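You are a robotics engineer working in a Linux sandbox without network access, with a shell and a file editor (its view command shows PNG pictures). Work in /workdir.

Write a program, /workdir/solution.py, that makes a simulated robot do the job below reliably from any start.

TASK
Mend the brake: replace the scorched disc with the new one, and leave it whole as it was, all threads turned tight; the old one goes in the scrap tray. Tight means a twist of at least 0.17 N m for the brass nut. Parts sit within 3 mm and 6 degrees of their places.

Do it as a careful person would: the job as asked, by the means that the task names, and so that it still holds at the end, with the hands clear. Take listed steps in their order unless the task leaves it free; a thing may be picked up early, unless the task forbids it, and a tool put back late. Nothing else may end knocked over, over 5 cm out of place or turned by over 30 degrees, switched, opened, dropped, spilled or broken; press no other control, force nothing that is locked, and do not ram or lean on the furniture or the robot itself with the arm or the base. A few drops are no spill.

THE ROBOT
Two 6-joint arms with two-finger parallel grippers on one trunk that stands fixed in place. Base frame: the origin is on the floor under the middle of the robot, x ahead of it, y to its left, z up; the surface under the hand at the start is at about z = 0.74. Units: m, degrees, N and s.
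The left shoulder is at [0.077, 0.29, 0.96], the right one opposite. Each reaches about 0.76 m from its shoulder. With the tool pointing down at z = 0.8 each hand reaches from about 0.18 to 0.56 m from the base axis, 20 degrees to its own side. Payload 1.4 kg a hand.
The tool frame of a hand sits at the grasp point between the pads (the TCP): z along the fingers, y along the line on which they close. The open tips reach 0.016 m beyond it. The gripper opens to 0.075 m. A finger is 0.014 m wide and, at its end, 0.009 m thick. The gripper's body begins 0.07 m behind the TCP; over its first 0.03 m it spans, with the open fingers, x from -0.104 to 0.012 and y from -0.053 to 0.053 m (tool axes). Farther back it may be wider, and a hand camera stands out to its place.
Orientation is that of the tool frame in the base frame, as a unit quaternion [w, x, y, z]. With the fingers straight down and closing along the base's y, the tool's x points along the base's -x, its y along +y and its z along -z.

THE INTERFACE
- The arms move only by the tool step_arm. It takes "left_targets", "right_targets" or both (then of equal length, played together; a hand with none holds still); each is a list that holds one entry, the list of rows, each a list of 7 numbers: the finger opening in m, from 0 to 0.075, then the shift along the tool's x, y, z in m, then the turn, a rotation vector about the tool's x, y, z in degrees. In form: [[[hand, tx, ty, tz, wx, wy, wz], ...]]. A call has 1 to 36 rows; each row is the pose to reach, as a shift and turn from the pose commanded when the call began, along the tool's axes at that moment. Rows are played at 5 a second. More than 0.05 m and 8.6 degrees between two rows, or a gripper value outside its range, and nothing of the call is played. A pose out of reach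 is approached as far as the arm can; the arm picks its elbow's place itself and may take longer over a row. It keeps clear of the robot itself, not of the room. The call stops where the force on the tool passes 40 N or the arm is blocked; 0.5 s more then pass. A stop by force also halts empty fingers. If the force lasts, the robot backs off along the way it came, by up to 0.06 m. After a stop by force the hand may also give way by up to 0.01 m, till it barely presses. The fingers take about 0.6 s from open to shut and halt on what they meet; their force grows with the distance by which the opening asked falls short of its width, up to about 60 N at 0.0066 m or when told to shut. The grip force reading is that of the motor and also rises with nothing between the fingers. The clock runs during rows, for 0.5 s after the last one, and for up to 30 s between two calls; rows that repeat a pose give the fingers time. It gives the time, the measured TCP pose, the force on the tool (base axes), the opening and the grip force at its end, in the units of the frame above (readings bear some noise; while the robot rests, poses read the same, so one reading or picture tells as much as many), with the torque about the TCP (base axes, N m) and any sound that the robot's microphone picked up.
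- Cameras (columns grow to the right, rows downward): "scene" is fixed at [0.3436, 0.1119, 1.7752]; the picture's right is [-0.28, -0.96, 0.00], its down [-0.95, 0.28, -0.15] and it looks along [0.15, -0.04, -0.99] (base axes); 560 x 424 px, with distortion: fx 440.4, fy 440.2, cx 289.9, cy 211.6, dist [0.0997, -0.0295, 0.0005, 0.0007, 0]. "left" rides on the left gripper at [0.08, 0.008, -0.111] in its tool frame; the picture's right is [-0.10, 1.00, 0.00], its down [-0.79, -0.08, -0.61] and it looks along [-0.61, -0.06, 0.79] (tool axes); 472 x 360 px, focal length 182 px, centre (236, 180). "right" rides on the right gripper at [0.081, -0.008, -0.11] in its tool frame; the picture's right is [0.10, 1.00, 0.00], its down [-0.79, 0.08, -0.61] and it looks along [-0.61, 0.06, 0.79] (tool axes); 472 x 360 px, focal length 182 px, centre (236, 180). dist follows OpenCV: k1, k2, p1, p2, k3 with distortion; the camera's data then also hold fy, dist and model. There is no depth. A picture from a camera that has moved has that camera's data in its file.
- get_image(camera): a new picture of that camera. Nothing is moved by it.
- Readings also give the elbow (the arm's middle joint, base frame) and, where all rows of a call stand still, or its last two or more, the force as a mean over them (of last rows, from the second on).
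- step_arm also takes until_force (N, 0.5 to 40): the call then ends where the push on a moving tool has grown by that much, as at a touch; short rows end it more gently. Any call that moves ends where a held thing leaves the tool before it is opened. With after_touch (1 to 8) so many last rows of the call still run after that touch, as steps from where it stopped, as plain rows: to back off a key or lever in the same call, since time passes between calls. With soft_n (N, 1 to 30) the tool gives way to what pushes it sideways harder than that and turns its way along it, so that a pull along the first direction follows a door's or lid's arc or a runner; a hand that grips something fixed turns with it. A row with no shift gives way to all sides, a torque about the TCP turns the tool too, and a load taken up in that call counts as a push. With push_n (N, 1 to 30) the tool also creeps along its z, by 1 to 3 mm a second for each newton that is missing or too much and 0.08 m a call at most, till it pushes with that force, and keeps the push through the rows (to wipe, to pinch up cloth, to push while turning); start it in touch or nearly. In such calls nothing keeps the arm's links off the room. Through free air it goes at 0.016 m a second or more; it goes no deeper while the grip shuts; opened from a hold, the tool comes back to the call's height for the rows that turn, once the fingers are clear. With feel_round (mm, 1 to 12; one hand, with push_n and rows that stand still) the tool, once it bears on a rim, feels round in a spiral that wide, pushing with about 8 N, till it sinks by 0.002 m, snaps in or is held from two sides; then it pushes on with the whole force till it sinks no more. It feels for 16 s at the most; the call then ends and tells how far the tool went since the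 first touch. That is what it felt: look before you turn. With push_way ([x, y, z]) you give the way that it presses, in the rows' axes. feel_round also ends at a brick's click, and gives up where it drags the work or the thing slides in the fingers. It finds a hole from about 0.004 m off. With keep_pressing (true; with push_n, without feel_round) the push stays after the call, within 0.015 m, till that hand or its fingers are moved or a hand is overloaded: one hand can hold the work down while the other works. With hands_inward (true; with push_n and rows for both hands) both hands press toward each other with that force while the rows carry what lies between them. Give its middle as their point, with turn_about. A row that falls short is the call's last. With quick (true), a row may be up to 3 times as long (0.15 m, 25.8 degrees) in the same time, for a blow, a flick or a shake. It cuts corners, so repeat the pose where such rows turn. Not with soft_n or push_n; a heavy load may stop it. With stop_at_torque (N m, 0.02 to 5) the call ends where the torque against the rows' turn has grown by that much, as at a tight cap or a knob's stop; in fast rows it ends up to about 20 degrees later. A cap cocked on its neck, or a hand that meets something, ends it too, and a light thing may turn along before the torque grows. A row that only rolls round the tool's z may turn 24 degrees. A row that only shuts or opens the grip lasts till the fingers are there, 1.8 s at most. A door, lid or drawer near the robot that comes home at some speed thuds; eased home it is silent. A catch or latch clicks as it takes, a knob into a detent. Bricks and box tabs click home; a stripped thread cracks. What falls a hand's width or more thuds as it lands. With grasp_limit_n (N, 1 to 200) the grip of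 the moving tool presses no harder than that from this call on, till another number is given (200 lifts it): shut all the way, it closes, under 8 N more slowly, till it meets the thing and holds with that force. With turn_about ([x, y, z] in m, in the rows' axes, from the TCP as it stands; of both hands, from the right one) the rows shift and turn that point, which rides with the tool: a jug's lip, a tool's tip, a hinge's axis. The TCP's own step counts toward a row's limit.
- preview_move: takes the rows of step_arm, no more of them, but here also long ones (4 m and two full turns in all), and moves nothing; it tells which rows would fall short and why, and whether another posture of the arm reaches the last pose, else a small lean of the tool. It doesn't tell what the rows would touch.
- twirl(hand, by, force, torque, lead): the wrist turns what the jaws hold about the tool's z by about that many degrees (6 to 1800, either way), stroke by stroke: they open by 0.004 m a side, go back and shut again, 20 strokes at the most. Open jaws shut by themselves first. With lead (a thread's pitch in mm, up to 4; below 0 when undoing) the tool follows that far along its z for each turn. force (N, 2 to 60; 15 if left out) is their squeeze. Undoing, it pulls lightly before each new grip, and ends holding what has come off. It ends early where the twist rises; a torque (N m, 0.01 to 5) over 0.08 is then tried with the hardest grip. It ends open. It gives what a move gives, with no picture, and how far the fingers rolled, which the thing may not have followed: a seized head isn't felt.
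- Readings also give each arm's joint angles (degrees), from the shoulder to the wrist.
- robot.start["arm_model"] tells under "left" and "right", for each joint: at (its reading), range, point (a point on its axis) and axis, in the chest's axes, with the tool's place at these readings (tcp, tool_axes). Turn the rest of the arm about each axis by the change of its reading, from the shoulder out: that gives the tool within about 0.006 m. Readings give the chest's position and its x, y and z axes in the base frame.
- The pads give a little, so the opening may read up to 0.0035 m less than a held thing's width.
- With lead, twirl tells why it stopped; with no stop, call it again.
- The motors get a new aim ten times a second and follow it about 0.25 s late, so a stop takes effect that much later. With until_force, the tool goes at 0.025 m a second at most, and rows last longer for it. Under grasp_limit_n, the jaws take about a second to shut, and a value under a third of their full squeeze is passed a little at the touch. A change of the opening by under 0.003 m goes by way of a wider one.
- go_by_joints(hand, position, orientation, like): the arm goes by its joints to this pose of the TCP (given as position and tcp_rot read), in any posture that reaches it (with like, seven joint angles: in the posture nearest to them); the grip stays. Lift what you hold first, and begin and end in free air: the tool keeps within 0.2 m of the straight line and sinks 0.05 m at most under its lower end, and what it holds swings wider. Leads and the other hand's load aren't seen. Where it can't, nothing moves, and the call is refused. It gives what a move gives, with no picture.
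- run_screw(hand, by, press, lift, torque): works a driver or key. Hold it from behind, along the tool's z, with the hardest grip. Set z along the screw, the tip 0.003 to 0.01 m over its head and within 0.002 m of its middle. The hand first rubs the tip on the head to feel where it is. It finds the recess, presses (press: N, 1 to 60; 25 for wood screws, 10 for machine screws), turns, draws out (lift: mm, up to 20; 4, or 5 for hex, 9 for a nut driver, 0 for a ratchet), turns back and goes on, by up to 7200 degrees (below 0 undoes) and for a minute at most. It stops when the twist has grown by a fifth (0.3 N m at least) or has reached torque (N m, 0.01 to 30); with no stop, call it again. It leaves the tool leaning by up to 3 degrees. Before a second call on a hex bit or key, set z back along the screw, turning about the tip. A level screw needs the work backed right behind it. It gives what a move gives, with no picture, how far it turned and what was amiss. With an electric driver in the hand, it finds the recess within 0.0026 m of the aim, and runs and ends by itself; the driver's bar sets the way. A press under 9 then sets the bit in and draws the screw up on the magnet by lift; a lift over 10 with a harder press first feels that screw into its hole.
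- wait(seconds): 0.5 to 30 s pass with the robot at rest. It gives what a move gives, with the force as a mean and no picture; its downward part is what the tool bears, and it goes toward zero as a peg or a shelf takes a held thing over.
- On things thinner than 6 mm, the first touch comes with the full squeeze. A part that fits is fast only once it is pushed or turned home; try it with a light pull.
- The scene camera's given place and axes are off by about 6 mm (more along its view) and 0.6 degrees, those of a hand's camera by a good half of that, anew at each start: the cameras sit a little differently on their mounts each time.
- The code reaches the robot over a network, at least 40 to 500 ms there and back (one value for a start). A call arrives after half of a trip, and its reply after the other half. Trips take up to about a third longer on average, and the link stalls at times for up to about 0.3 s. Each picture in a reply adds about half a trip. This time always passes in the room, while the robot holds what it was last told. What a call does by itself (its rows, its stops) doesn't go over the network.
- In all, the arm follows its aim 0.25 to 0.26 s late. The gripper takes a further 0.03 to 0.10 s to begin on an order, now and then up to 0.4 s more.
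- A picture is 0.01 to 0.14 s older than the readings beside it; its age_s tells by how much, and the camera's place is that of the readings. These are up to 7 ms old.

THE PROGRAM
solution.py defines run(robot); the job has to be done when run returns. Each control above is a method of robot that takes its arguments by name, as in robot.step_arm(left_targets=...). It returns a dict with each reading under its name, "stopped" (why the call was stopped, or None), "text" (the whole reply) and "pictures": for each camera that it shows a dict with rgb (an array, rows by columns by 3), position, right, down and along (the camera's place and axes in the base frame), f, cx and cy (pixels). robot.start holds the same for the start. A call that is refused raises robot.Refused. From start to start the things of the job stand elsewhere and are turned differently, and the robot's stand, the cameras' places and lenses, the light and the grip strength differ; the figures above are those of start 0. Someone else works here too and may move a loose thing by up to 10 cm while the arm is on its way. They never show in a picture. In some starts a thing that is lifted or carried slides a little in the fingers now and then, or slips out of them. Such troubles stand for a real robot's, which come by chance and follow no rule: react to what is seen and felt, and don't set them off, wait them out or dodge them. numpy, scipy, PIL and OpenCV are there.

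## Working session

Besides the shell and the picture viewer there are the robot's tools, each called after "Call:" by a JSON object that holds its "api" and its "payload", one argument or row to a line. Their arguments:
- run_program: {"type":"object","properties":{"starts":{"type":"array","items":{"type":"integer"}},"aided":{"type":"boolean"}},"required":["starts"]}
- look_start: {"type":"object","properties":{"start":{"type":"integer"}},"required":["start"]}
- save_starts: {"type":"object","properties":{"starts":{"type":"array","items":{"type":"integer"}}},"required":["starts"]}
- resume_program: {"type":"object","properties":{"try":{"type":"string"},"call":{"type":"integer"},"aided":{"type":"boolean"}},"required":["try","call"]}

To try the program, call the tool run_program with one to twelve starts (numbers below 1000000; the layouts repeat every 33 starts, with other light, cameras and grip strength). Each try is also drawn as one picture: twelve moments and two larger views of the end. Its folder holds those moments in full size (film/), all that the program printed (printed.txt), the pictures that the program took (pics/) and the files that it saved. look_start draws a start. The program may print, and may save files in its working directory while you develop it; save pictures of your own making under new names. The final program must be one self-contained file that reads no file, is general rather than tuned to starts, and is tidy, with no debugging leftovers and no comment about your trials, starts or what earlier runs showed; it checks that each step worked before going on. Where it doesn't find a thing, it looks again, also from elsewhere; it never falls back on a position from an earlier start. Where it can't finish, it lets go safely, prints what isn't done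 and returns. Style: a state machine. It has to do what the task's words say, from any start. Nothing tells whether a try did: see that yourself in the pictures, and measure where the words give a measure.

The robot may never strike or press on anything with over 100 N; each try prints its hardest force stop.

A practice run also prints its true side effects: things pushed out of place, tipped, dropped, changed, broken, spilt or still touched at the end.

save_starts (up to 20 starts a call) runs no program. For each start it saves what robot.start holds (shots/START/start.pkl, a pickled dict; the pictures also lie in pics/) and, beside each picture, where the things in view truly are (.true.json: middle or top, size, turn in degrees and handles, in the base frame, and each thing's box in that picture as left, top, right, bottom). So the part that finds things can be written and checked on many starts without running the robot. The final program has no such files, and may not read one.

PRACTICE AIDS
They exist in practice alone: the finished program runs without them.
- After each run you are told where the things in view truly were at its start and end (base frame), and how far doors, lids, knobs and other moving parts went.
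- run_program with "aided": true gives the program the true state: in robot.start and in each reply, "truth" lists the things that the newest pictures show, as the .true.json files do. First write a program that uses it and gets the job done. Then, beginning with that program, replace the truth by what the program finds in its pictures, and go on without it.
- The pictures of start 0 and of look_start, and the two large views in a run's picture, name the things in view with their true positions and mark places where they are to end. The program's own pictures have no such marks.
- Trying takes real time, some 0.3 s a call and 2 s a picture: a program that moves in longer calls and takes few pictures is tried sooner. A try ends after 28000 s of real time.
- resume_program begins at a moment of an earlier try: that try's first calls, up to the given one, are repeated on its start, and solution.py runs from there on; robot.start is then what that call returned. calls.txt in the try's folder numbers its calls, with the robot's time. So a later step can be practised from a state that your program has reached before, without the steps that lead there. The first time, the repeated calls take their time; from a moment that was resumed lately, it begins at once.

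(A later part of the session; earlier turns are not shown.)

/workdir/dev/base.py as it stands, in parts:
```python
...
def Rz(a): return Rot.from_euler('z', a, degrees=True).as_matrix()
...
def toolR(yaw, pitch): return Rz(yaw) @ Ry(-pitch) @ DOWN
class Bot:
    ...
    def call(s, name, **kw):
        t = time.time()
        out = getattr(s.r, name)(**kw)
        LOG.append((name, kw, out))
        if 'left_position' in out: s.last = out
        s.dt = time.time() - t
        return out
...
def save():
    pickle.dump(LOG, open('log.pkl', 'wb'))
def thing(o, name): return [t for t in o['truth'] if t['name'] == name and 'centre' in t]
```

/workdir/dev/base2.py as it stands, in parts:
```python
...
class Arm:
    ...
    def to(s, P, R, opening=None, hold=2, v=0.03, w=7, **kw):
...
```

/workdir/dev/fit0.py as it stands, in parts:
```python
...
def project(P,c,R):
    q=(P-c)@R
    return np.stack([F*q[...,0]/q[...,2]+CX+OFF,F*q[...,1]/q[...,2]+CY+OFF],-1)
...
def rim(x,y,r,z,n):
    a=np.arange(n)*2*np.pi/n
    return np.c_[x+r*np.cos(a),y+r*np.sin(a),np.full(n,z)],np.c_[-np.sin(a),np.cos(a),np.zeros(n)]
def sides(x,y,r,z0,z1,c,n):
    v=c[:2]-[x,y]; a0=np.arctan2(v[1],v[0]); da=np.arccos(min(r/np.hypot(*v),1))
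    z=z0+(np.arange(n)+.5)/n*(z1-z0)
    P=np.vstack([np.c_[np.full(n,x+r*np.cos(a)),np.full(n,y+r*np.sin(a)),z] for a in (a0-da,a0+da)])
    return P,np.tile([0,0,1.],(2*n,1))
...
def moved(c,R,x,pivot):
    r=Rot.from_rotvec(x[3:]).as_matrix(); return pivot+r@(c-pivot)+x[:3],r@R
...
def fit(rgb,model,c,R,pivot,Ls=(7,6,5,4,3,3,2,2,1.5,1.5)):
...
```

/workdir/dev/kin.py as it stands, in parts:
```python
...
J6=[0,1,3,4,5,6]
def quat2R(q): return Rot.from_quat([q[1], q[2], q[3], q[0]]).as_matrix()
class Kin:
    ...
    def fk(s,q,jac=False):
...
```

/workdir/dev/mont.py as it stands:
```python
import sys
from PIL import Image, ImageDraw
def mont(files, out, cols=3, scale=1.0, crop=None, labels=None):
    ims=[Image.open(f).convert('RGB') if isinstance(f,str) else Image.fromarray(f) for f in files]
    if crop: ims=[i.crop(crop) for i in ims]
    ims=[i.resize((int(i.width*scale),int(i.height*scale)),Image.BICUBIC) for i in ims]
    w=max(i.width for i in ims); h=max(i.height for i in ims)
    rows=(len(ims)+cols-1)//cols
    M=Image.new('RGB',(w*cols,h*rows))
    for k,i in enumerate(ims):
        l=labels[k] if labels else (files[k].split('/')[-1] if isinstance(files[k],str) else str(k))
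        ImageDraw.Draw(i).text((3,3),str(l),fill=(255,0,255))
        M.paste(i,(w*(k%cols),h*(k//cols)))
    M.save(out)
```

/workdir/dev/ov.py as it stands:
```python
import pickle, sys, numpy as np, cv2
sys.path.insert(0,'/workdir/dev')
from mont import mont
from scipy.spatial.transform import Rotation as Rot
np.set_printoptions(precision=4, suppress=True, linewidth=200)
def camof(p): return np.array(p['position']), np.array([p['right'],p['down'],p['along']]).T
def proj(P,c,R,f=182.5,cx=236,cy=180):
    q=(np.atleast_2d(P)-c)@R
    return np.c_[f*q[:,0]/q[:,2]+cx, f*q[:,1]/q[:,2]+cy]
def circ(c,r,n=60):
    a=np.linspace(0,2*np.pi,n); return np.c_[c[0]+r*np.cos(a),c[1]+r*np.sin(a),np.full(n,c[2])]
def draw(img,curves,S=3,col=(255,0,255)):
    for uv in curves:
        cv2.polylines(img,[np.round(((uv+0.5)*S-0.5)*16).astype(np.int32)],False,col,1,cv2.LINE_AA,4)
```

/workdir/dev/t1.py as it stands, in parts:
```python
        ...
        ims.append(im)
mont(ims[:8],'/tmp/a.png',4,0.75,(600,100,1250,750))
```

Call:
{"api": "run_program", "payload": {
  "starts": [7,19,20,4],
  "aided": true
}}

```text
start 7: the program ran to its end; ended at 105 s after 60 calls; force stops 0; side effects: none; picture: runs/004_start7/film.png
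truly, at the start (base frame, m): new disc middle [0.431, -0.027, 0.744], turned 50.0 degrees; end plate middle [0.505, 0.11, 0.788], turned -90.0 degrees; brass nut middle [0.544, 0.11, 0.798], turned -90.0 degrees; brass nut middle [0.485, 0.144, 0.798], turned -90.0 degrees; brass nut middle [0.485, 0.076, 0.798], turned -90.0 degrees; scrap tray top [0.528, -0.162, 0.744], turned 162.0 degrees; brake body middle [0.505, 0.11, 0.767], turned -90.0 degrees; scrap tray middle [0.528, -0.162, 0.754], turned 162.0 degrees
truly, at the end (base frame, m): new disc middle [0.431, -0.027, 0.744], turned 50.0 degrees; end plate middle [0.505, 0.11, 0.788], turned -90.0 degrees; brass nut middle [0.544, 0.11, 0.798], turned -90.0 degrees; brass nut middle [0.485, 0.144, 0.798], turned -90.0 degrees; brass nut middle [0.485, 0.076, 0.798], turned -90.0 degrees; scrap tray top [0.528, -0.162, 0.744], turned 162.0 degrees; brake body middle [0.505, 0.11, 0.767], turned -90.0 degrees; scrap tray middle [0.528, -0.162, 0.754], turned 162.0 degrees; brake leaflet middle [0.847, 0.145, 0.873], turned -83.0 degrees
.7] [-1.3 -0.2  0.6] dq [ 0.  -0.3  0.5 -0.6 -1.7  1.5] qerr [-0.1  0.1 -0.3 -0.7 -1.   0.6] track [-0.2 -1.3  1.7 -0.4 -0.4  0.6] None
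41 err [-1.2  2.   2.4] [-0.7  0.8 -0.3] dq [-22.9   0.2  -0.8   2.3 -13.1 -82.8] qerr [-0.5  0.3 -1.1  1.6 -0.9 -0.6] track [ 0.1  1.  -0.3  0.1 -0.5 -0.6] None
42 err [ 1.   1.4 -0.9] [ 0.8 -0.5  0.8] dq [ 0.6 -0.4  1.6 -2.3  1.9  1.3] qerr [ 0.1 -0.1  0.5 -0.7  1.   0.7] track [ 0.3 -1.1  0.9 -1.   0.4  0.5] None
43 err [-2.1  0.1  1.6] [-0.6  0.8 -0.6] dq [-0.3  0.4 -1.3  2.1 -1.8 -1.4] qerr [-0.2  0.3 -0.8  1.4 -0.8 -0.7] track [-0.2  1.  -0.6  0.3 -0.6 -0.5] None
45 err [-8.4 -0.5 -4.5] [-0.3  2.3  0.1] dq [  5.9  -2.8   5.3   6.3   6.5 126.1] qerr [ 0.   0.4  0.6  1.1 -0.9  0.1] track [ 0.4 -1.6  0.8  0.6 -0.5  1.1] None
46 err [ 4.4  1.  -0.5] [ 0.6 -1.4 -0.5] dq [ 0.  -0.5 -0.5 -2.3  1.9 -0.7] qerr [ 0.  -0.1  0.1 -1.2  1.  -0.6] track [ 0.2 -1.1 -1.5 -0.5  0.4 -0.6] None
47 err [-3.  -1.4  1.8] [-0.2  1.   0.4] dq [ 0.   0.2 -0.6  2.4 -1.5  1. ] qerr [ 0.   0.1 -0.5  1.2 -0.5  0.4] track [ 0.1  1.2 -0.9  0.5 -0.9  0.8] None
49 err [-4.7 -2.7  2.6] [-0.4  0.8 -0.7] dq [  5.8  13.7 -25.1  11.2  -0.2 -85.2] qerr [ 0.3 -0.2 -0.   0.8 -0.7 -0.3] track [ 0.1  1.5 -1.4  0.9 -0.2 -0.9] None
50 err [6.1 0.4 0.5] [ 0.4 -1.7  0.9] dq [-0.3  0.   0.2 -2.1  1.7  1. ] qerr [-0.  -0.2  0.2 -1.3  1.   0.7] track [-0.4  1.5 -1.1 -0.4  0.4  0.5] None
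51 err [-2.6  0.   2. ] [-0.5  0.8 -0.8] dq [-0.1  0.2 -0.4  2.1 -1.8 -1.6] qerr [-0.1 -0.  -0.2  0.8 -0.8 -0.9] track [-0.2  1.3 -1.2  0.9 -0.6 -0.3] None
53 err [-0.  -3.7 -5.8] [-0.8  0.3 -0.8] dq [  5.8 -13.5  26.1 -13.3   0.  -84.3] qerr [ 0.2  0.5  0.4 -0.9 -0.8 -0.7] track [ 0.2 -1.7  1.  -0.8  0.2 -0.5] None
54 err [-0.8  4.8 -1. ] [1.1 0.3 0.9] dq [-0.3 -0.1 -0.6  1.6  1.6  1.4] qerr [-0.1  0.4 -0.2  0.7  0.8  0.7] track [-0.3 -1.6 -1.2  1.   0.6  0.5] None
55 err [-1.1 -3.4 -4.7] [-0.6  0.1 -0.9] dq [ 0.4 -0.4  1.3 -1.9 -1.3 -1.2] qerr [ 0.3 -0.   1.1 -1.2 -0.5 -0.5] track [ 0.1 -1.2  0.3 -0.5 -0.9 -0.7] None
57 err [ 3.5  1.7 -1.7] [ 0.5 -0.7  0.6] dq [ -5.9   9.8 -15.5   0.4   1.4  85.5] qerr [-0.1  0.2  0.1 -0.8  0.9  0.5] track [-0.3  1.1  1.3 -0.9  0.5  0.7] None
58 err [-5.9  1.8 -1. ] [-0.   1.6 -0.7] dq [ 0.  -0.1  0.2  1.9 -1.7 -1.3] qerr [-0.1  0.1  0.3  1.1 -0.8 -0.8] track [-0.1 -1.3  0.6  0.6 -0.6 -0.4] None
59 err [ 6.9 -0.5  0.1] [ 0.1 -1.6  0.7] dq [ 0.1  0.2 -0.8 -2.2  1.6  1.4] qerr [-0.   0.3 -0.5 -1.1  0.8  0.6] track [-0.1 -1.2 -0.9 -0.6  0.6  0.6] None

start 19: the program ran to its end; ended at 98 s after 60 calls; force stops 0; side effects: none; picture: runs/004_start19/film.png
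truly, at the start (base frame, m): new disc middle [0.412, -0.106, 0.744], turned -99.0 degrees; end plate middle [0.505, 0.16, 0.788], turned -90.0 degrees; brass nut middle [0.544, 0.16, 0.798], turned -90.0 degrees; brass nut middle [0.486, 0.194, 0.798], turned -90.0 degrees; brass nut middle [0.486, 0.126, 0.798], turned -90.0 degrees; scrap tray top [0.538, -0.068, 0.744], turned 28.0 degrees; door lever middle [0.139, 0.622, 1.021], turned to -0.0 degrees (shut 0.0, open 40.0); scrap tray middle [0.538, -0.068, 0.754], turned 28.0 degrees; brake body middle [0.505, 0.16, 0.767], turned -90.0 degrees; door middle [-0.15, 0.622, 0.999], turned to 0.0 degrees (shut 0.0, open 100.0)
truly, at the end (base frame, m): new disc middle [0.412, -0.106, 0.744], turned -99.0 degrees; end plate middle [0.505, 0.16, 0.788], turned -90.0 degrees; brass nut middle [0.544, 0.16, 0.798], turned -90.0 degrees; brass nut middle [0.486, 0.194, 0.798], turned -90.0 degrees; brass nut middle [0.486, 0.126, 0.798], turned -90.0 degrees; scrap tray top [0.538, -0.068, 0.744], turned 28.0 degrees; brake body middle [0.505, 0.16, 0.767], turned -90.0 degrees; scrap tray middle [0.538, -0.068, 0.754], turned 28.0 degrees; brake leaflet middle [0.795, 0.222, 0.873], turned -70.0 degrees
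truly, parts that move: door lever turns from 0 (shut) to 40 (open) degrees: -0 at the start, -0 to -0 on the way, -0 at the end; door turns from 0 (shut) to 100 (open) degrees: 0 at the start, 0 to 0 on the way, 0 at the end
0.4  1.3  0.7] dq [-0.1 -0.2 -1.3  2.2 -1.7  1.1] qerr [-0.   0.  -0.1  1.  -0.8  0.8] track [-0.3 -1.3 -1.3  0.7 -0.6  0.4] None
41 err [-3.9  2.  -0.6] [-0.8  0.8 -0.1] dq [-23.9  -0.1   0.3  -0.3 -13.4 -83.8] qerr [-0.6 -0.1  0.2  0.7 -1.  -0.6] track [ 0.2  1.3 -1.6  1.  -0.4 -0.6] None
42 err [5.2 2.6 0.9] [ 0.6 -1.3  0.8] dq [ 0.5  0.  -0.2 -1.9  1.8  1.2] qerr [-0.1 -0.1 -0.  -1.2  0.8  0.6] track [ 0.5  1.  -1.4 -0.5  0.6  0.6] None
43 err [-2.9 -1.1  1.8] [-0.6  0.7 -0.6] dq [ 0.   0.  -0.3  2.3 -1.7 -1.3] qerr [-0.1 -0.1 -0.3  1.1 -0.9 -0.7] track [ 0.4  0.8 -0.7  0.6 -0.5 -0.5] None
45 err [-8.8 -1.7 -3.9] [-0.3  2.3  0.4] dq [  6.2  -2.2   4.1   7.2   6.7 126.6] qerr [ 0.2  0.5  0.3  1.5 -0.8  0.5] track [ 0.2 -1.7  1.1  0.2 -0.6  0.7] None
46 err [ 6.4  2.3 -1.2] [ 0.5 -1.2 -0.1] dq [-0.4 -0.1 -0.8 -2.5  1.5 -0.8] qerr [-0.2  0.4 -0.5 -1.   0.7 -0.3] track [-0.2 -1.6 -0.9 -0.7  0.7 -0.9] None
47 err [-9.5 -1.4 -5.2] [-0.3  2.2  0.5] dq [ 0.4 -0.2  1.6  1.8 -1.5  0.9] qerr [ 0.2  0.2  1.1  0.8 -0.8  0.6] track [ 0.2 -1.4  0.3  0.9 -0.6  0.6] None
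49 err [-2.3  3.   3. ] [ 1.2  0.5 -0.5] dq [  5.7  11.6 -22.4   9.6   1.8 -85.2] qerr [ 0.2  0.1 -0.8  1.5  1.  -0.4] track [ 0.2  1.1 -0.6  0.2  0.4 -0.8] None
50 err [ 0.1 -1.9 -5.9] [-1.   0.2  0.6] dq [-0.3  0.1  1.7 -2.8 -2.   0.8] qerr [-0.1  0.2  0.9 -1.3 -1.   0.4] track [-0.3 -1.5  0.5 -0.4 -0.4  0.8] None
51 err [-1.7  2.1  2.6] [ 0.9  0.3 -0.5] dq [ 0.3 -0.2 -1.4  2.3  1.7 -0.8] qerr [ 0.2  0.  -0.5  1.   0.7 -0.4] track [ 0.2 -1.3 -0.9  0.7  0.7 -0.8] None
53 err [ 1.1  1.7 -4.8] [ 0.6 -0.7 -0.4] dq [  5.7 -11.6  22.2 -11.4   0.1 -84.2] qerr [ 0.1  0.1  1.2 -1.5  0.8 -0.4] track [ 0.3 -1.4  0.2 -0.2 -0.1 -0.8] None
54 err [-3.6 -1.3  2.8] [-0.6  1.   0.5] dq [-0.1 -0.2 -1.9  2.9 -1.7  0.8] qerr [ 0.  -0.1 -0.7  1.4 -0.9  0.4] track [ 0.2 -0.9 -0.7  0.3 -0.5  0.8] None
55 err [ 2.2  1.4 -2.2] [ 0.2 -0.5 -0.5] dq [-0.1  0.2  1.3 -2.3  1.4 -1.1] qerr [-0.1  0.1  0.6 -0.9  0.5 -0.7] track [ 0.2 -0.7  0.8 -0.8  0.9 -0.5] None
57 err [ 3.3  3.  -4. ] [ 0.5 -0.5  0.6] dq [ -5.9   8.9 -12.8  -1.3   0.2  85.1] qerr [-0.2  0.4  0.  -0.8  0.7  0.2] track [-0.2  0.8  1.4 -0.9  0.7  1. ] None
58 err [-10.    0.2  -2.2] [-0.1  2.6 -0.7] dq [ 0.3 -0.1  0.2  2.7 -1.6 -0.7] qerr [ 0.1  0.3  0.2  1.9 -0.9 -0.5] track [ 0.3 -1.6  0.8 -0.2 -0.5 -0.7] None
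59 err [ 7.7 -1.2  2.9] [-0.1 -1.6  0.7] dq [ 0.  -0.1 -1.3 -2.5  1.3  1.1] qerr [ 0.1  0.2 -1.1 -0.6  0.4  0.6] track [ 0.2 -1.5 -0.3 -1.1  1.   0.6] None

start 20: the program ran to its end; ended at 85 s after 60 calls; force stops 0; side effects: none; picture: runs/004_start20/film.png
truly, at the start (base frame, m): new disc middle [0.456, -0.04, 0.744], turned 156.0 degrees; end plate middle [0.505, 0.11, 0.788], turned -90.0 degrees; brass nut middle [0.544, 0.11, 0.798], turned -90.0 degrees; brass nut middle [0.486, 0.144, 0.798], turned -90.0 degrees; brass nut middle [0.486, 0.076, 0.798], turned -90.0 degrees; scrap tray top [0.495, -0.186, 0.744], turned -118.0 degrees; brake body middle [0.505, 0.11, 0.767], turned -90.0 degrees; scrap tray middle [0.495, -0.186, 0.754], turned -118.0 degrees
truly, at the end (base frame, m): new disc middle [0.456, -0.04, 0.744], turned 156.0 degrees; end plate middle [0.505, 0.11, 0.788], turned -90.0 degrees; brass nut middle [0.544, 0.11, 0.798], turned -90.0 degrees; brass nut middle [0.486, 0.144, 0.798], turned -90.0 degrees; brass nut middle [0.486, 0.076, 0.798], turned -90.0 degrees; scrap tray top [0.495, -0.186, 0.744], turned -118.0 degrees; brake body middle [0.505, 0.11, 0.767], turned -90.0 degrees; brake leaflet middle [0.787, 0.226, 0.873], turned -103.0 degrees; scrap tray middle [0.495, -0.186, 0.754], turned -118.0 degrees
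r [-3.3 -0.3  2.2] [-0.4  1.1  0.7] dq [-0.2  0.4 -0.4  2.  -1.7  1. ] qerr [-0.1 -0.1 -0.3  1.  -0.9  0.7] track [-0.3  1.3 -1.2  0.7 -0.5  0.5] None
41 err [-3.2  2.5  0.6] [-0.6  0.7 -0.1] dq [-22.9  -0.3   0.8  -0.6 -13.  -82.8] qerr [-0.4 -0.4  0.5  0.4 -0.7 -0.5] track [ 0.   1.6 -2.   1.3 -0.7 -0.7] None
42 err [4.7 0.3 0.5] [ 0.5 -1.1  0.8] dq [ 0.5  0.5 -0.8 -1.4  1.5  1.3] qerr [ 0.1  0.1 -0.3 -1.   0.8  0.8] track [ 0.3  1.1 -1.2 -0.7  0.6  0.4] None
43 err [-10.4  -0.5  -6.4] [-0.4  2.2 -0.6] dq [ 0.  -0.1  1.8  1.6 -1.6 -1.3] qerr [ 0.1  0.   1.5  0.6 -0.8 -0.5] track [ 0.2  0.8 -0.2  1.1 -0.6 -0.7] None
45 err [-9.4  3.3 -5.5] [1.5 1.9 0.3] dq [  6.   -2.9   3.5   6.9   8.2 126.3] qerr [0.3 0.  1.2 0.9 0.8 0.5] track [ 0.1 -1.3  0.2  0.8  0.6  0.7] None
46 err [ 1.2 -1.8 -2.4] [-0.9 -0.6 -0.5] dq [-0.4 -0.1 -0.2 -2.4 -1.5 -1.2] qerr [-0.1 -0.1  1.  -1.5 -0.7 -0.7] track [-0.3 -0.8 -2.4 -0.2 -0.7 -0.5] None
47 err [-2.1  3.6 -0.9] [0.9 0.6 0.7] dq [ 0.   0.  -0.8  2.1  1.4  1.2] qerr [-0.1 -0.1  0.2  0.6  0.7  0.5] track [-0.2 -0.5 -1.8  1.1  0.7  0.7] None
49 err [-1.7  2.9  3.9] [ 0.9  0.5 -0.4] dq [  5.6  14.5 -27.2  12.8  -0.1 -85.5] qerr [-0.   0.5 -1.6  1.9  0.6 -0.5] track [ 0.4  0.7  0.  -0.2  0.1 -0.7] None
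50 err [ 3.  -3.9  2.1] [-1.2 -0.7  0.6] dq [ 0.  -0.6  1.2 -2.5 -1.4  1.1] qerr [-0.  -0.1 -0.4 -0.6 -0.8  0.6] track [ 0.3 -1.2  1.6 -1.1 -0.6  0.6] None
51 err [-5.   5.  -3.6] [ 1.4  1.5 -0.7] dq [ 0.   0.8  0.3  1.9  1.5 -1.2] qerr [-0.   0.7 -0.1  1.3  0.7 -0.6] track [ 0.2  0.5  1.3  0.4  0.7 -0.6] None
53 err [ 0.8 -3.6 -6.5] [-0.6  0.4 -0.4] dq [  5.6 -13.7  25.2 -13.4  -1.4 -84.1] qerr [ 0.1  0.9 -0.3 -0.6 -0.7 -0.2] track [ 0.3 -2.2  1.5 -1.1 -0.7 -1. ] None
54 err [-6.2  5.2 -3.3] [1.5 1.1 0.7] dq [ 0.  -0.8  1.1  1.4  1.5  0.9] qerr [0.1 0.1 0.8 0.8 0.8 0.7] track [ 0.2 -1.6  0.4  0.9  0.6  0.5] None
55 err [ 6.  -6.1  1.7] [-1.4 -1.  -0.7] dq [ 0.   0.2 -1.7 -1.7 -1.5 -1.2] qerr [ 0.1  0.3 -0.9 -0.9 -0.7 -0.5] track [ 0.1 -1.5 -0.7 -0.8 -0.7 -0.7] None
57 err [ 1.7  1.6 -2.4] [ 0.4 -0.7  0.8] dq [ -5.6   9.  -12.5  -0.5   1.4  85.5] qerr [-0.  -0.3  1.1 -1.3  0.7  0.5] track [-0.4  1.3  0.1 -0.4  0.7  0.7] None
58 err [-2.3  0.5  1.3] [-0.2  0.7 -0.5] dq [-0.1  0.2 -1.2  2.  -1.3 -1. ] qerr [-0.1 -0.1 -0.1  0.7 -0.6 -0.5] track [-0.2  1.1 -1.5  1.  -0.8 -0.7] None
59 err [ 6.4 -0.6  4.3] [-0.1 -1.5  0.7] dq [ 0.   0.1 -1.  -1.   1.2  1.1] qerr [-0.1  0.  -1.1 -0.3  0.6  0.6] track [-0.   0.7  0.  -1.4  0.8  0.6] None

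start 4: the program ran to its end; ended at 103 s after 60 calls; force stops 0; side effects: none; picture: runs/004_start4/film.png
truly, at the start (base frame, m): new disc middle [0.475, 0.187, 0.744], turned 155.0 degrees; end plate middle [0.505, 0.06, 0.788], turned -90.0 degrees; brass nut middle [0.544, 0.06, 0.798], turned -90.0 degrees; brass nut middle [0.485, 0.094, 0.798], turned -90.0 degrees; brass nut middle [0.485, 0.026, 0.798], turned -90.0 degrees; scrap tray top [0.516, -0.119, 0.744], turned -113.0 degrees; scrap tray middle [0.516, -0.119, 0.754], turned -113.0 degrees; brake body middle [0.505, 0.06, 0.767], turned -90.0 degrees
truly, at the end (base frame, m): new disc middle [0.475, 0.187, 0.744], turned 155.0 degrees; end plate middle [0.505, 0.06, 0.788], turned -90.0 degrees; brass nut middle [0.544, 0.06, 0.798], turned -90.0 degrees; brass nut middle [0.485, 0.094, 0.798], turned -90.0 degrees; brass nut middle [0.485, 0.026, 0.798], turned -90.0 degrees; scrap tray top [0.516, -0.119, 0.744], turned -113.0 degrees; brake body middle [0.505, 0.06, 0.767], turned -90.0 degrees; scrap tray middle [0.516, -0.119, 0.754], turned -113.0 degrees; brake leaflet middle [0.873, -0.019, 0.873], turned -78.0 degrees
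2.  -65.2] qerr [-0.8 -2.5  1.  -0.4  1.8 -1.6] track [  11.4   62.9 -112.5   74.2   -5.3   50. ] None
42 err [1.3 6.5 0.4] [ 0.8 -0.1  0. ] dq [ 0.3  2.7 -1.3  0.8 -1.   1. ] qerr [-0.5  0.2 -0.3  0.4  0.8 -0.6] track [  11.9   62.  -111.3   73.4   -5.2   51.4] None
43 err [ 4.1  2.5 -5. ] [ 0.5 -0.8 -0.1] dq [ 0.3  0.1  1.  -2.1 -0.1  0.2] qerr [-0.2  0.3  0.7 -1.7  0.7 -0.4] track [  11.8   59.4 -109.5   72.1   -5.1   51.2] None
45 err [  3.9   3.1 -11.8] [ 0.7 -0.5 -0.2] dq [  5.5  -2.8   5.2   5.7   6.7 125. ] qerr [-0.1  0.8  1.1 -2.1  0.9 -0.4] track [  11.8   58.9 -109.9   72.5   -5.3   51.2] None
46 err [ 1.8  3.8 -5. ] [ 0.7 -0.5 -0.1] dq [ 0.  -0.8  0.1  0.8  0.   0.1] qerr [-0.1 -0.   1.2 -1.3  0.9 -0.3] track [  11.8   59.7 -112.8   75.1   -5.4   51.1] None
47 err [ 1.   3.3 -2.3] [ 0.7 -0.3  0. ] dq [ 0.  -0.1 -0.6  0.7 -0.2  0.2] qerr [-0.1 -0.1  0.6 -0.6  0.7 -0.1] track [  11.8   60.2 -112.6   74.7   -5.3   50.9] None
49 err [ 38.5 -18.9 -15.2] [ -5.3 -10.2  -1.1] dq [  5.4  17.8 -31.7   2.6  -0.6 -85.7] qerr [ -0.   -4.1  10.6 -17.9   0.1  -1.1] track [  11.6   63.8 -119.8   88.6   -5.4   49.5] None
50 err [ 22.8 -10.6  -9.7] [-3.5 -7.  -1.3] dq [ 0.  -2.5  3.7  2.3  0.  -0.1] qerr [ -0.  -12.8  27.  -22.1   0.1  -1.2] track [  11.7   73.4 -146.   109.7   -5.5   52. ] None
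51 err [-0.7  1.6 -1.2] [-1.4 -2.6 -1.2] dq [ 0.  -3.3  5.   3.2 -0.1  0. ] qerr [-0.  -3.2  5.6 -5.4  0.  -1.2] track [  11.7   73.4 -150.8  114.1   -5.5   52.4] None
53 err [-17.3  20.1   8. ] [ 4.5  3.1 -1.9] dq [  5.2 -13.7  24.7  -2.8   2.1 -85.4] qerr [-0.1 -1.8  2.3  4.7  2.1 -1.9] track [  11.7   72.  -149.4  104.9   -3.9   51.2] None
54 err [-6.5  6.8  6.2] [ 0.9  0.5 -0.6] dq [ 0.  -0.1 -0.1 -4.  -1.7  1.1] qerr [-0.1 -1.9  2.2  0.7  0.4 -0.8] track [  11.7   74.6 -152.1  105.2   -5.    52.5] None
55 err [ 2.4  0.7 12.1] [-0.3 -1.3 -0.7] dq [ 0.   0.6 -2.5 -0.3  0.   0.1] qerr [-0.1 -1.3 -0.3  0.4  0.4 -0.7] track [  11.6   75.1 -151.   105.5   -5.    52.5] None
57 err [-3.7 12.3 -7.9] [ 2.8  1.2 -0.9] dq [ -5.5  14.2 -19.    3.4   1.3  84.1] qerr [-0.3  0.1  1.9  0.3  1.7 -1.3] track [  11.1   71.8 -150.4  105.6   -3.5   53.1] None
58 err [0.2 2.8 1.7] [ 0.7 -0.4 -0.4] dq [ 0.3 -0.8 -1.  -0.7 -1.   0.8] qerr [-0.  -0.7  0.9 -0.4  0.7 -0.5] track [  11.6   72.6 -152.2  106.3   -5.3   52.8] None
59 err [-5.5  5.8  4.1] [ 1.3  1.  -0.4] dq [ 0.   0.2 -0.7  2.2 -0.1  0. ] qerr [-0.  -0.5  0.2  1.8  0.6 -0.5] track [  11.5   74.9 -151.6  107.5   -5.2   52.8] None
```

```bash
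cd /workdir; cat > dev/t3.py <<'EOF'
import sys; sys.path.insert(0,'/workdir/dev')
from ov import camof,mont,pickle,draw
from fit0 import *; from kin import *
np.set_printoptions(precision=1,suppress=True,linewidth=200)
def mkmodel(C,D):
  def model(c):
    S=[(C[0],C[1],.048,.74,.764),(C[0],C[1],.047,.764,.77),(C[0],C[1],.047,.779,.785),(C[0],C[1],.02,.785,.797)]
    E=[rim(C[0],C[1],.048,.74,80),rim(C[0],C[1],.047,.785,100),rim(C[0],C[1],.047,.779,80),rim(C[0],C[1],.02,.797,40),sides(*S[0],c,8)]
    for a in np.radians([0,120,240]):
        x,y=C[0]+.039*np.cos(a),C[1]+.039*np.sin(a); S+=[(x,y,.012,.799,.811),(x,y,.007,.785,.799)]
        E+=[rim(x,y,.012,.811,36),rim(x,y,.0033,.811,16),sides(x,y,.012,.799,.811,c,6)]
    return np.vstack([e[0] for e in E]),np.vstack([e[1] for e in E]),S
  return model
def init(rgb,C,c,R,piv):
    lab=cv2.cvtColor(rgb.astype(np.float32)/255,cv2.COLOR_RGB2Lab); m=cv2.GaussianBlur((lab[...,2]>15).astype(np.float32)*(lab[...,1]>-8),(0,0),5)
    N=np.array([[C[0]+.039*np.cos(a),C[1]+.039*np.sin(a),.806] for a in np.radians([0,120,240])])
    rng=np.random.default_rng(0); X=rng.normal(size=(1500,6))*[.004,.004,.004,.04,.04,.05]; sc=[]
    for x in X:
        uv=project(N,*moved(c,R,x,piv)).round().astype(int)
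        sc.append(m[uv[:,1].clip(0,359),uv[:,0].clip(0,471)].sum()-.01*((x/[.004,.004,.004,.04,.04,.05])**2).sum())
    return X[np.argsort(sc)[-30:]].mean(0)
if __name__=='__main__':
  out={}
  for run in sys.argv[1:]:
    L=pickle.load(open(f'/workdir/runs/{run}/log.pkl','rb'))
    C=[t for t in L[0][2]['truth'] if t['name']=='brake body'][0]['centre']; model=mkmodel(C,None); ims=[]; obs=[]
    for n,kw,o in L[1:]:
        if 'left_position' in o: last=o
        if 'left' in o.get('pictures',{}):
            p=o['pictures']['left']; c0,R0=camof(p); piv=np.array(last['left_position'])
            c,R=moved(c0,R0,init(p['rgb'],C,c0,R0,piv),piv)
            c,R,x,q=fit(p['rgb'],model,c,R,piv)
            D=R@R0.T; dp=c+D@(piv-c0)-piv
            print(dp*1000,np.degrees(Rot.from_matrix(D).as_rotvec()),'%.2f'%q,np.array(last['left_joint angles'])[J6])
            obs.append((last,c0,R0,c,R,q))
    out[run]=(L[0][2],obs); print()
  pickle.dump(out,open('/tmp/obs.pkl','wb'))
EOF
python3 dev/t3.py 004_start7 004_start19 004_start20 004_start4 | head -33
cat > dev/t4.py <<'EOF'
import sys; sys.path.insert(0,'/workdir/dev')
import pickle
from fit0 import *; from kin import *
np.set_printoptions(precision=1,suppress=True,linewidth=200)
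for run,(st,obs) in pickle.load(open('/tmp/obs.pkl','rb')).items():
    K=Kin(st,'left'); obs=[o for o in obs if o[5]>.4]
    def res(x):
        r=[]
        for last,c0,R0,c,R,s in obs:
            q=np.array(last['left_joint angles'])[J6]; p,Rt=np.array(last['left_position']),quat2R(last['left_tcp_rot'])
            p0,Rt0=K.fk(q); p1,Rt1=K.fk(q+x[:6]); D=Rt1@Rt0.T; pt=p+p1-p0
            Dm=Rot.from_rotvec(Rt1@np.radians(x[9:12])).as_matrix()
            cc=pt+D@(c0-p)+Rt1@x[6:9]/1000+x[12:15]/1000; RR=Dm@D@R0
            loc=R0.T@(p-c0)
            r.append(np.r_[((c+R@loc)-(cc+RR@loc))*1000,np.degrees(Rot.from_matrix(R@RR.T).as_rotvec())*2])
        return np.r_[np.ravel(r),x[:6]/10,x[6:9]/10,x[9:12]/1,x[12:15]/20]
    r=least_squares(res,np.zeros(15)); print(run,'dq',r.x[:6],'mount',r.x[6:12],'base',r.x[12:]); e=r.fun[:-15].reshape(-1,6)/[1,1,1,2,2,2]; print(e.std(0).round(2),np.abs(e).max(0))
EOF
python3 dev/t4.py
```

```text
[-0.4 -7.3  0.3] [-2.6 -3.3  5. ] 0.72 [23.1 51.1 48.6 76.2 89.1 -0.5]
[-1.  -7.4  0.5] [-2.8 -3.1  4.7] 0.73 [23.1 54.6 52.6 66.9 90.7  0.6]
[-4.7 -7.   2.5] [-2.4 -2.5  4.9] 0.69 [ 23.9  52.4  58.2  61.5  80.5 -49.1]
[ 2.9 -5.4  2.6] [-3.4 -3.7  4.6] 0.70 [ 22.3  52.2  58.1  62.9 100.   49.4]
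[-0.6 -7.5  7.5] [-4.1 -2.6  4. ] 0.70 [23.1 45.3 72.8 36.8 89.  -0.6]
[-4.8 -5.8  6.2] [-2.4 -2.1  4.2] 0.66 [ 17.1  51.   60.6  52.7  70.  -49.1]
[ 0.9 -7.4  5.9] [-5.  -3.9  3.9] 0.68 [ 29.1  50.9  61.2  52.3 109.8  48.7]
[-0.4 -8.   0.3] [-2.2 -3.6  5.5] 0.73 [23.2 38.7 81.2 61.6 89.1 -0.6]
[-2.9 -7.5 10. ] [-4.3 -2.9  4.3] 0.68 [ 23.1  17.1 113.8  23.1  90.7   0.6]
[-5.1  2.7 16.7] [-6.3  2.5 -2.9] 0.44 [34.3 47.9 63.  60.6 95.6 41.4]
[-3.  -4.7  3.2] [-2.2 -3.7  4.7] 0.71 [ 11.7  48.1  62.5  62.7  82.6 -41.5]
[5.3 2.1 2.5] [-2.1 -3.8  5. ] 0.71 [17.6 45.  66.7 69.1 89.5 84.9]
[-2.9 -8.3 -1.9] [-2.2 -3.6  4.8] 0.70 [23.  58.9 41.4 80.3 89.2 -0.9]
[-6.9 -4.5  0.5] [-2.6 -2.7  5.3] 0.70 [ 28.9  44.9  68.2  66.7  89.5 -85. ]
[-1.2 -8.2  0.6] [-3.  -3.   4.6] 0.72 [23.1 54.8 52.1 66.8 90.8  0.6]

[ 1.   1.9 -1.7] [-0.1  4.7  2.2] 0.72 [17.7 45.8 59.7 71.7 89.1  0.4]
[-0.9  1.9 -2.1] [-0.4  5.2  2.5] 0.70 [17.7 49.4 63.7 61.8 90.8 -0.6]
[-5.5  4.8 -2.2] [0.7 5.2 2.4] 0.66 [ 18.4  47.3  68.   59.4  80.  -49.3]
[ 3.4  2.3 -4.1] [-1.1  4.3  1.8] 0.70 [16.6 47.  67.  59.1 99.7 49. ]
[-1.1  0.1 -8.3] [-0.7  5.2  1.5] 0.71 [17.3 41.1 79.6 33.4 89.  -0.6]
[-6.3  0.2 -4.4] [-0.3  5.4  1.6] 0.66 [ 11.1  46.   69.   49.1  70.  -48.6]
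[ 4.3  6.  -5.1] [-1.   4.   1.6] 0.69 [ 23.6  46.2  70.9  48.6 109.8  48.8]
[ 0.3 -0.5  1.1] [-0.1  4.5  2.4] 0.74 [17.3 34.9 87.5 59.5 89.2 -0.3]
[-3.2 -0.5 -4.5] [-1.   4.9  1.8] 0.69 [ 17.5  13.8 119.3  22.   90.6  -0.3]
[ 2.7  5.1 -2.4] [0.2 4.3 2. ] 0.75 [29.1 43.3 71.2 58.9 95.8 42. ]
[-1.6 -8.1 11.5] [4.8 7.7 3.3] 0.56 [  5.7  43.2  71.   59.   82.5 -41.9]
[ 6.9  8.4 -2.9] [-0.7  3.6  2.3] 0.71 [11.9 40.7 75.9 65.5 89.2 84.8]
[ 0.6  1.5 -1.4] [-0.3  4.6  2.5] 0.71 [17.6 52.2 53.8 74.6 90.7 -0.4]
[-7.   7.5 -3.8] [1.1 4.8 2.6] 0.70 [ 23.1  40.6  75.4  63.8  90.5 -84.9]
[-0.8  1.5 -2.7] [-0.4  5.   2.2] 0.71 [17.5 49.3 61.5 62.7 90.4  0.6]

[ 3.2 -2.   1.1] [-1.3 -1.8  2.7] 0.55 [23.1 50.9 49.1 76.5 89.4 -0.7]
004_start7 dq [ 0.9 -0.1 -0.2 -3.9 -1.3  5.4] mount [-4.3 -1.7 -1.2 -0.6  0.5 -0. ] base [-14.   16.   -0.2]
[1.5 2.8 3.4 0.7 1.2 2. ] [ 2.8 10.2 12.3  2.2  4.2  7.3]
004_start19 dq [ 0.3  0.3  0.9  2.9 -0.6  2.8] mount [-4.9 -2.9 -3.1  0.7  0.9  0.1] base [16.2  6.3  0.9]
[0.9 1.9 3.6 1.4 0.7 0.3] [ 2.2  5.4 13.1  5.   2.2  0.9]
004_start20 dq [ 0.   0.8  0.8 -3.8  0.4  2.9] mount [-3.1  2.1  1.2  0.4 -0.1 -0.1] base [-11.5   2.1  12.2]
[0.8 1.  1.3 0.3 0.3 0.2] [1.3 1.6 4.  0.6 0.6 0.5]
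004_start4 dq [ 3.3 -4.9  4.3  5.   3.  -0.8] mount [-8.9 -0.9 10.3 -0.6  3.3  0. ] base [36.8  1.7 -8.2]
[4.3 4.3 9.1 5.  2.  2.5] [ 7.1  8.8 20.  11.5  3.2  3.7]
```

```bash
cd /workdir; cat > dev/t4.py <<'EOF'
import sys; sys.path.insert(0,'/workdir/dev')
import pickle
from fit0 import *; from kin import *
np.set_printoptions(precision=1,suppress=True,linewidth=200)
for run,(st,obs) in pickle.load(open('/tmp/obs.pkl','rb')).items():
  K=Kin(st,'left'); m=np.median([o[5] for o in obs]); obs=[o for o in obs if o[5]>m*.87]; print(run,len(obs))
  for name,pri in dict(joints=[10]*6+[10]*3+[1]*3+[.3]*3+[.001]*6, jbase=[10]*6+[10]*3+[1]*3+[20]*3+[.001]*6,world=[.001]*6+[10]*3+[1]*3+[20]*3+[10]*3+[.001]*3,world_tool=[.001]*6+[10]*3+[1]*3+[20]*3+[10]*3+[10]*3,all=[10]*6+[10]*3+[1]*3+[20]*3+[10]*6).items():
    def res(x):
        r=[]
        for last,c0,R0,c,R,s in obs:
            q=np.array(last['left_joint angles'])[J6]; p,Rt=np.array(last['left_position']),quat2R(last['left_tcp_rot'])
            p0,Rt0=K.fk(q); p1,Rt1=K.fk(q+x[:6]); D=Rot.from_rotvec(np.radians(x[15:18])).as_matrix()@Rot.from_rotvec(Rt1@np.radians(x[18:21])).as_matrix()@Rt1@Rt0.T; pt=p+p1-p0
            Dm=Rot.from_rotvec(Rt1@np.radians(x[9:12])).as_matrix()
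            cc=pt+D@(c0-p)+Rt1@x[6:9]/1000+x[12:15]/1000; RR=Dm@D@R0
            loc=R0.T@(p-c0)
            r.append(np.r_[((c+R@loc)-(cc+RR@loc))*1000,np.degrees(Rot.from_matrix(R@RR.T).as_rotvec())*2])
        return np.r_[np.ravel(r),x/pri]
    r=least_squares(res,np.zeros(21),loss='soft_l1'); e=r.fun[:-21].reshape(-1,6)/[1,1,1,2,2,2]; print('  ',name,e.std(0).round(2),'dq',r.x[:6],'mount',r.x[6:12],'base',r.x[12:]); 
EOF
python3 dev/t4.py
```

```text
004_start7 14
   joints [1.9 1.9 2.8 0.4 0.3 0.2] dq [-0.2 -3.2  4.1 -4.5 -0.7  4.8] mount [ 0.4 -1.6  5.7 -0.  -0.3 -0. ] base [-4.4  0.1 -0.  -0.  -0.   0.  -0.  -0.  -0. ]
   jbase [0.9 0.8 0.5 0.1 0.3 0.2] dq [-0.1  0.7 -0.3 -4.6 -0.7  4.9] mount [-2.8 -1.3  0.1 -0.   0.1 -0. ] base [-19.2   6.5   5.7   0.   -0.    0.   -0.    0.   -0. ]
   world [1.  1.1 2.8 0.4 0.3 0.3] dq [ 0. -0. -0. -0. -0.  0.] mount [-3.7 -8.8 -3.4  0.3  0.1 -3.5] base [-2.2 -2.9 -1.4 -2.4 -3.5  1.3  0.   0.  -0. ]
   world_tool [1.  1.2 2.8 0.3 0.4 0.3] dq [ 0. -0. -0. -0. -0.  0.] mount [-3.3 -4.  -3.   0.2 -0.3 -0. ] base [-1.9 -2.5 -1.6 -2.2 -3.7  0.4 -0.1  0.4 -4.4]
   all [0.9 0.7 0.5 0.2 0.3 0.2] dq [-0.   0.9 -0.4 -4.3 -1.1  3.3] mount [-2.6 -2.3  0.3  0.  -0.1  0. ] base [-17.6   7.6   6.8   0.2  -0.6   0.3  -0.    0.2  -1.5]
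004_start19 14
   joints [1.8 1.9 1.4 0.2 0.2 0.2] dq [-1.3  3.3 -3.7  4.1 -1.   1.1] mount [-5.  -3.5 -6.   0.7  0.8  0.1] base [ 0.4 -0.   0.   0.   0.  -0.   0.   0.   0. ]
   jbase [0.7 1.1 0.5 0.2 0.2 0.2] dq [-0.4  0.9  0.3  2.8 -1.1  2. ] mount [-3.7 -3.5 -2.7  0.5  0.5  0.1] base [13.1  3.3  1.8 -0.  -0.   0.   0.   0.   0. ]
   world [0.8 1.9 2.3 0.3 0.2 0.2] dq [-0.  0.  0.  0. -0.  0.] mount [-3.  -6.5 -3.1  0.8  0.5 -1.1] base [-0.3  8.1 -5.7  0.3  4.1  1.2  0.   0.  -0. ]
   world_tool [0.8 1.9 2.3 0.3 0.2 0.2] dq [-0.  0.  0.  0. -0.  0.] mount [-2.7 -6.  -2.9  0.2  0.3  0. ] base [-0.3  7.9 -5.7  0.2  4.1  0.7  0.5  0.2 -1.5]
   all [0.7 1.1 0.5 0.2 0.2 0.2] dq [-0.3  1.   0.2  3.  -1.1  2.4] mount [-2.6 -4.1 -2.   0.1 -0.1  0.1] base [13.8  3.6  2.2 -0.1 -0.2  0.2  0.5  0.6  0.6]
004_start20 14
   joints [1.1 1.5 2.4 0.4 0.3 0.2] dq [ 0.3 -2.   2.9 -2.5  0.4  3.2] mount [-1.6  2.4  2.6  0.4 -0.5 -0.1] base [-0.4  0.1 -0.  -0.  -0.   0.   0.  -0.  -0. ]
   jbase [0.9 1.  1.3 0.3 0.3 0.2] dq [ 0.   0.8  0.9 -3.9  0.4  2.9] mount [-2.9  2.   1.4  0.4 -0.1 -0.1] base [-11.4   2.3  12.7   0.   -0.    0.    0.   -0.   -0. ]
   world [1.  1.4 2.  0.4 0.3 0.2] dq [ 0. -0. -0. -0.  0.  0.] mount [-3.8 -2.  -1.2  0.5 -0.1 -1.8] base [-1.8 -1.1 -0.1 -0.6 -2.1  1.2  0.   0.  -0. ]
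   world_tool [1.  1.4 2.  0.4 0.3 0.2] dq [ 0. -0. -0. -0. -0.  0.] mount [-3.6 -0.6 -1.  -0.  -0.3 -0. ] base [-1.7 -1.  -0.1 -0.5 -2.2  0.6  0.5  0.2 -2.3]
   all [0.8 1.  1.3 0.3 0.3 0.2] dq [ 0.1  0.9  0.9 -3.7  0.   1.1] mount [-3.1  0.1  1.4 -0.  -0.1 -0. ] base [-10.    3.9  13.5   0.3  -0.4   0.8   0.5  -0.1  -1.2]
004_start4 10
   joints [5.2 7.8 7.6 4.3 2.2 2.4] dq [-0.3  4.  -1.8  2.3  1.2 -4. ] mount [-16.8  -2.4 -24.2  -0.7   3.6   0.1] base [ 0.2 -0.1  0.   0.   0.  -0.  -0.   0.   0. ]
   jbase [4.5 3.8 8.3 4.6 1.9 2.3] dq [4.  0.9 4.9 0.2 0.4 0.3] mount [-7.7 -2.  13.6 -1.3  2.4  0. ] base [38.6 18.2 38.9  0.   0.   0.  -0.   0.  -0. ]
   world [3.7 7.7 7.5 4.2 2.  2.3] dq [ 0.  0.  0.  0. -0. -0.] mount [-4.7  0.7  3.4 -1.5  2.6 -0. ] base [ 3.   4.3  3.7  4.   5.  -3.8 -0.   0.   0. ]
   world_tool [3.7 7.7 7.5 4.2 2.1 2.3] dq [ 0.  0.  0.  0. -0. -0.] mount [ 0.7  3.6  5.9  0.  -0.1 -0.1] base [ 3.   4.4  2.7  4.1  4.5 -6.1 -1.5  3.6 -2.2]
   all [5.2 3.9 7.8 4.3 2.1 2.3] dq [ 4.5 -0.6  5.  -1.7 -1.3  0.8] mount [-2.2  2.  21.3  0.3 -0.1 -0. ] base [34.3 31.6 33.5  4.   1.4 -2.5 -1.8  3.5 -2.3]
```

```bash
cd /workdir; cat > dev/e3.py <<'EOF'
def run(robot):
    try: main(robot)
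    finally: save()
def main(robot):
    b = Bot(robot); A = Arm(b, 'left'); A.band = np.array([.25, 1.2, 1, .8, .6, .6])
    c = np.array(thing(robot.start, 'brake body')[0]['centre'])
    az = np.degrees(np.arctan2(c[1] - .3, c[0] - .06)); u = Rz(az)[:, 0]
    P = np.array([c[0], c[1], .88]); R = toolR(az, 20)
    A.to(P - .03 * u, R); A.to(P, R, hold=6)
    rng = np.random.default_rng(1)
    qc = A.q() + A.lag; q0 = qc.copy(); data = []
    for i in range(50):
        new = q0 + np.clip((qc - q0) * .8 + rng.normal(size=6) * np.array([.5, 1.3, 1.3, 1.2, 1, 1]), -3.5, 3.5)
        p0, R0 = A.K.fk(qc); p, Rr = A.K.fk(new)
        row = [float(v) for v in (.075, *(R0.T @ (p - p0)), *np.degrees(Rot.from_matrix(R0.T @ Rr).as_rotvec()))]
        half = [.075] + [v / 2 for v in row[1:]]
        o = b.call('step_arm', left_targets=[[half] + [row] * 5]); qc = new
        qa = A.q(); W = np.r_[o['left_wrist_force'], o['left_moment']]
        if i % 3 == 0:
            o = b.call('wait', seconds=1.0)
        data.append((qc, qa, A.q(), W, np.r_[o['left_wrist_force'], o['left_moment']]))
        if i < 14: b.call('get_image', camera='left')
    pickle.dump(data, open('id.pkl', 'wb'))
EOF
cat dev/base.py dev/kin.py dev/base2.py dev/e3.py > solution.py
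```

```text
(no output)
```

Call:
{"api": "run_program", "payload": {
  "starts": [7,14,23],
  "aided": true
}}

```text
start 7: the program ran to its end; ended at 149 s after 83 calls; force stops 0; side effects: none; picture: runs/005_start7/film.png
truly, at the start (base frame, m): new disc middle [0.431, -0.027, 0.744], turned 50.0 degrees; end plate middle [0.505, 0.11, 0.788], turned -90.0 degrees; brass nut middle [0.544, 0.11, 0.798], turned -90.0 degrees; brass nut middle [0.485, 0.144, 0.798], turned -90.0 degrees; brass nut middle [0.485, 0.076, 0.798], turned -90.0 degrees; scrap tray top [0.528, -0.162, 0.744], turned 162.0 degrees; brake body middle [0.505, 0.11, 0.767], turned -90.0 degrees; scrap tray middle [0.528, -0.162, 0.754], turned 162.0 degrees
truly, at the end (base frame, m): new disc middle [0.431, -0.027, 0.744], turned 50.0 degrees; end plate middle [0.505, 0.11, 0.788], turned -90.0 degrees; brass nut middle [0.544, 0.11, 0.798], turned -90.0 degrees; brass nut middle [0.485, 0.144, 0.798], turned -90.0 degrees; brass nut middle [0.485, 0.076, 0.798], turned -90.0 degrees; scrap tray top [0.528, -0.162, 0.744], turned 162.0 degrees; brake body middle [0.505, 0.11, 0.767], turned -90.0 degrees; scrap tray middle [0.528, -0.162, 0.754], turned 162.0 degrees; brake leaflet middle [0.847, 0.145, 0.873], turned -83.0 degrees

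start 14: the program ran to its end; ended at 121 s after 83 calls; force stops 0; side effects: none; picture: runs/005_start14/film.png
truly, at the start (base frame, m): new disc middle [0.423, 0.061, 0.744], turned -16.0 degrees; end plate middle [0.405, 0.16, 0.788], turned -90.0 degrees; brass nut middle [0.444, 0.16, 0.798], turned -90.0 degrees; brass nut middle [0.386, 0.194, 0.798], turned -90.0 degrees; brass nut middle [0.386, 0.126, 0.798], turned -90.0 degrees; scrap tray top [0.401, -0.108, 0.744], turned -148.0 degrees; scrap tray middle [0.401, -0.108, 0.754], turned -148.0 degrees; brake body middle [0.405, 0.16, 0.767], turned -90.0 degrees; steel cycloid disc middle [0.334, -0.399, 0.744], turned -55.0 degrees; output flange middle [0.435, -0.38, 0.769], turned -80.0 degrees
truly, at the end (base frame, m): new disc middle [0.423, 0.061, 0.744], turned -16.0 degrees; end plate middle [0.405, 0.16, 0.788], turned -90.0 degrees; brass nut middle [0.444, 0.16, 0.798], turned -90.0 degrees; brass nut middle [0.386, 0.194, 0.798], turned -90.0 degrees; brass nut middle [0.386, 0.126, 0.798], turned -90.0 degrees; scrap tray top [0.401, -0.108, 0.744], turned -148.0 degrees; brake body middle [0.405, 0.16, 0.767], turned -90.0 degrees; scrap tray middle [0.401, -0.108, 0.754], turned -148.0 degrees; brake leaflet middle [0.721, 0.246, 0.873], turned -78.0 degrees; steel cycloid disc middle [0.334, -0.399, 0.744], turned -55.0 degrees; output flange middle [0.435, -0.38, 0.769], turned -80.0 degrees

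start 23: the program ran to its end; ended at 163 s after 83 calls; force stops 0; side effects: none; picture: runs/005_start23/film.png
truly, at the start (base frame, m): new disc middle [0.475, -0.017, 0.744], turned -156.0 degrees; end plate middle [0.555, 0.11, 0.788], turned -90.0 degrees; brass nut middle [0.594, 0.11, 0.798], turned -90.0 degrees; brass nut middle [0.536, 0.144, 0.798], turned -90.0 degrees; brass nut middle [0.536, 0.076, 0.798], turned -90.0 degrees; scrap tray top [0.582, -0.203, 0.744], turned -82.0 degrees; brake body middle [0.555, 0.11, 0.767], turned -90.0 degrees; scrap tray middle [0.582, -0.203, 0.754], turned -82.0 degrees; steel cycloid disc middle [0.484, -0.449, 0.744], turned -55.0 degrees
truly, at the end (base frame, m): new disc middle [0.475, -0.017, 0.744], turned -156.0 degrees; end plate middle [0.555, 0.11, 0.788], turned -90.0 degrees; brass nut middle [0.594, 0.11, 0.798], turned -90.0 degrees; brass nut middle [0.536, 0.144, 0.798], turned -90.0 degrees; brass nut middle [0.536, 0.076, 0.798], turned -90.0 degrees; scrap tray top [0.582, -0.203, 0.744], turned -82.0 degrees; brake body middle [0.555, 0.11, 0.767], turned -90.0 degrees; brake leaflet middle [0.794, 0.229, 0.873], turned -97.0 degrees; scrap tray middle [0.582, -0.203, 0.754], turned -82.0 degrees; steel cycloid disc middle [0.484, -0.449, 0.744], turned -55.0 degrees
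```

```bash
cd /workdir; python3 - <<'EOF'
import pickle,numpy as np
import matplotlib; matplotlib.use('Agg'); import matplotlib.pyplot as plt
fig,ax=plt.subplots(3,6,figsize=(20,10))
for r,s in enumerate((7,14,23)):
    d=pickle.load(open(f'runs/005_start{s}/id.pkl','rb'))
    qc,qa,qb=[np.array([x[i] for x in d]) for i in range(3)]
    for j in range(6):
        dq=qa[1:,j]-qb[:-1,j]
        ax[r,j].plot(qc[1:,j]-qb[:-1,j],dq,'.'); m=np.arange(1,50)%3==0; ax[r,j].plot((qc[1:,j]-qb[:-1,j])[m],(qb[1:,j]-qb[:-1,j])[m],'r+'); ax[r,j].grid(); ax[r,j].set_title(f'{s} j{j} q={qa[:,j].mean():.0f}')
plt.tight_layout(); plt.savefig('/tmp/a.png',dpi=80)
EOF
```

```text
Traceback (most recent call last):
  File "<stdin>", line 2, in <module>
ModuleNotFoundError: No module named 'matplotlib'
```

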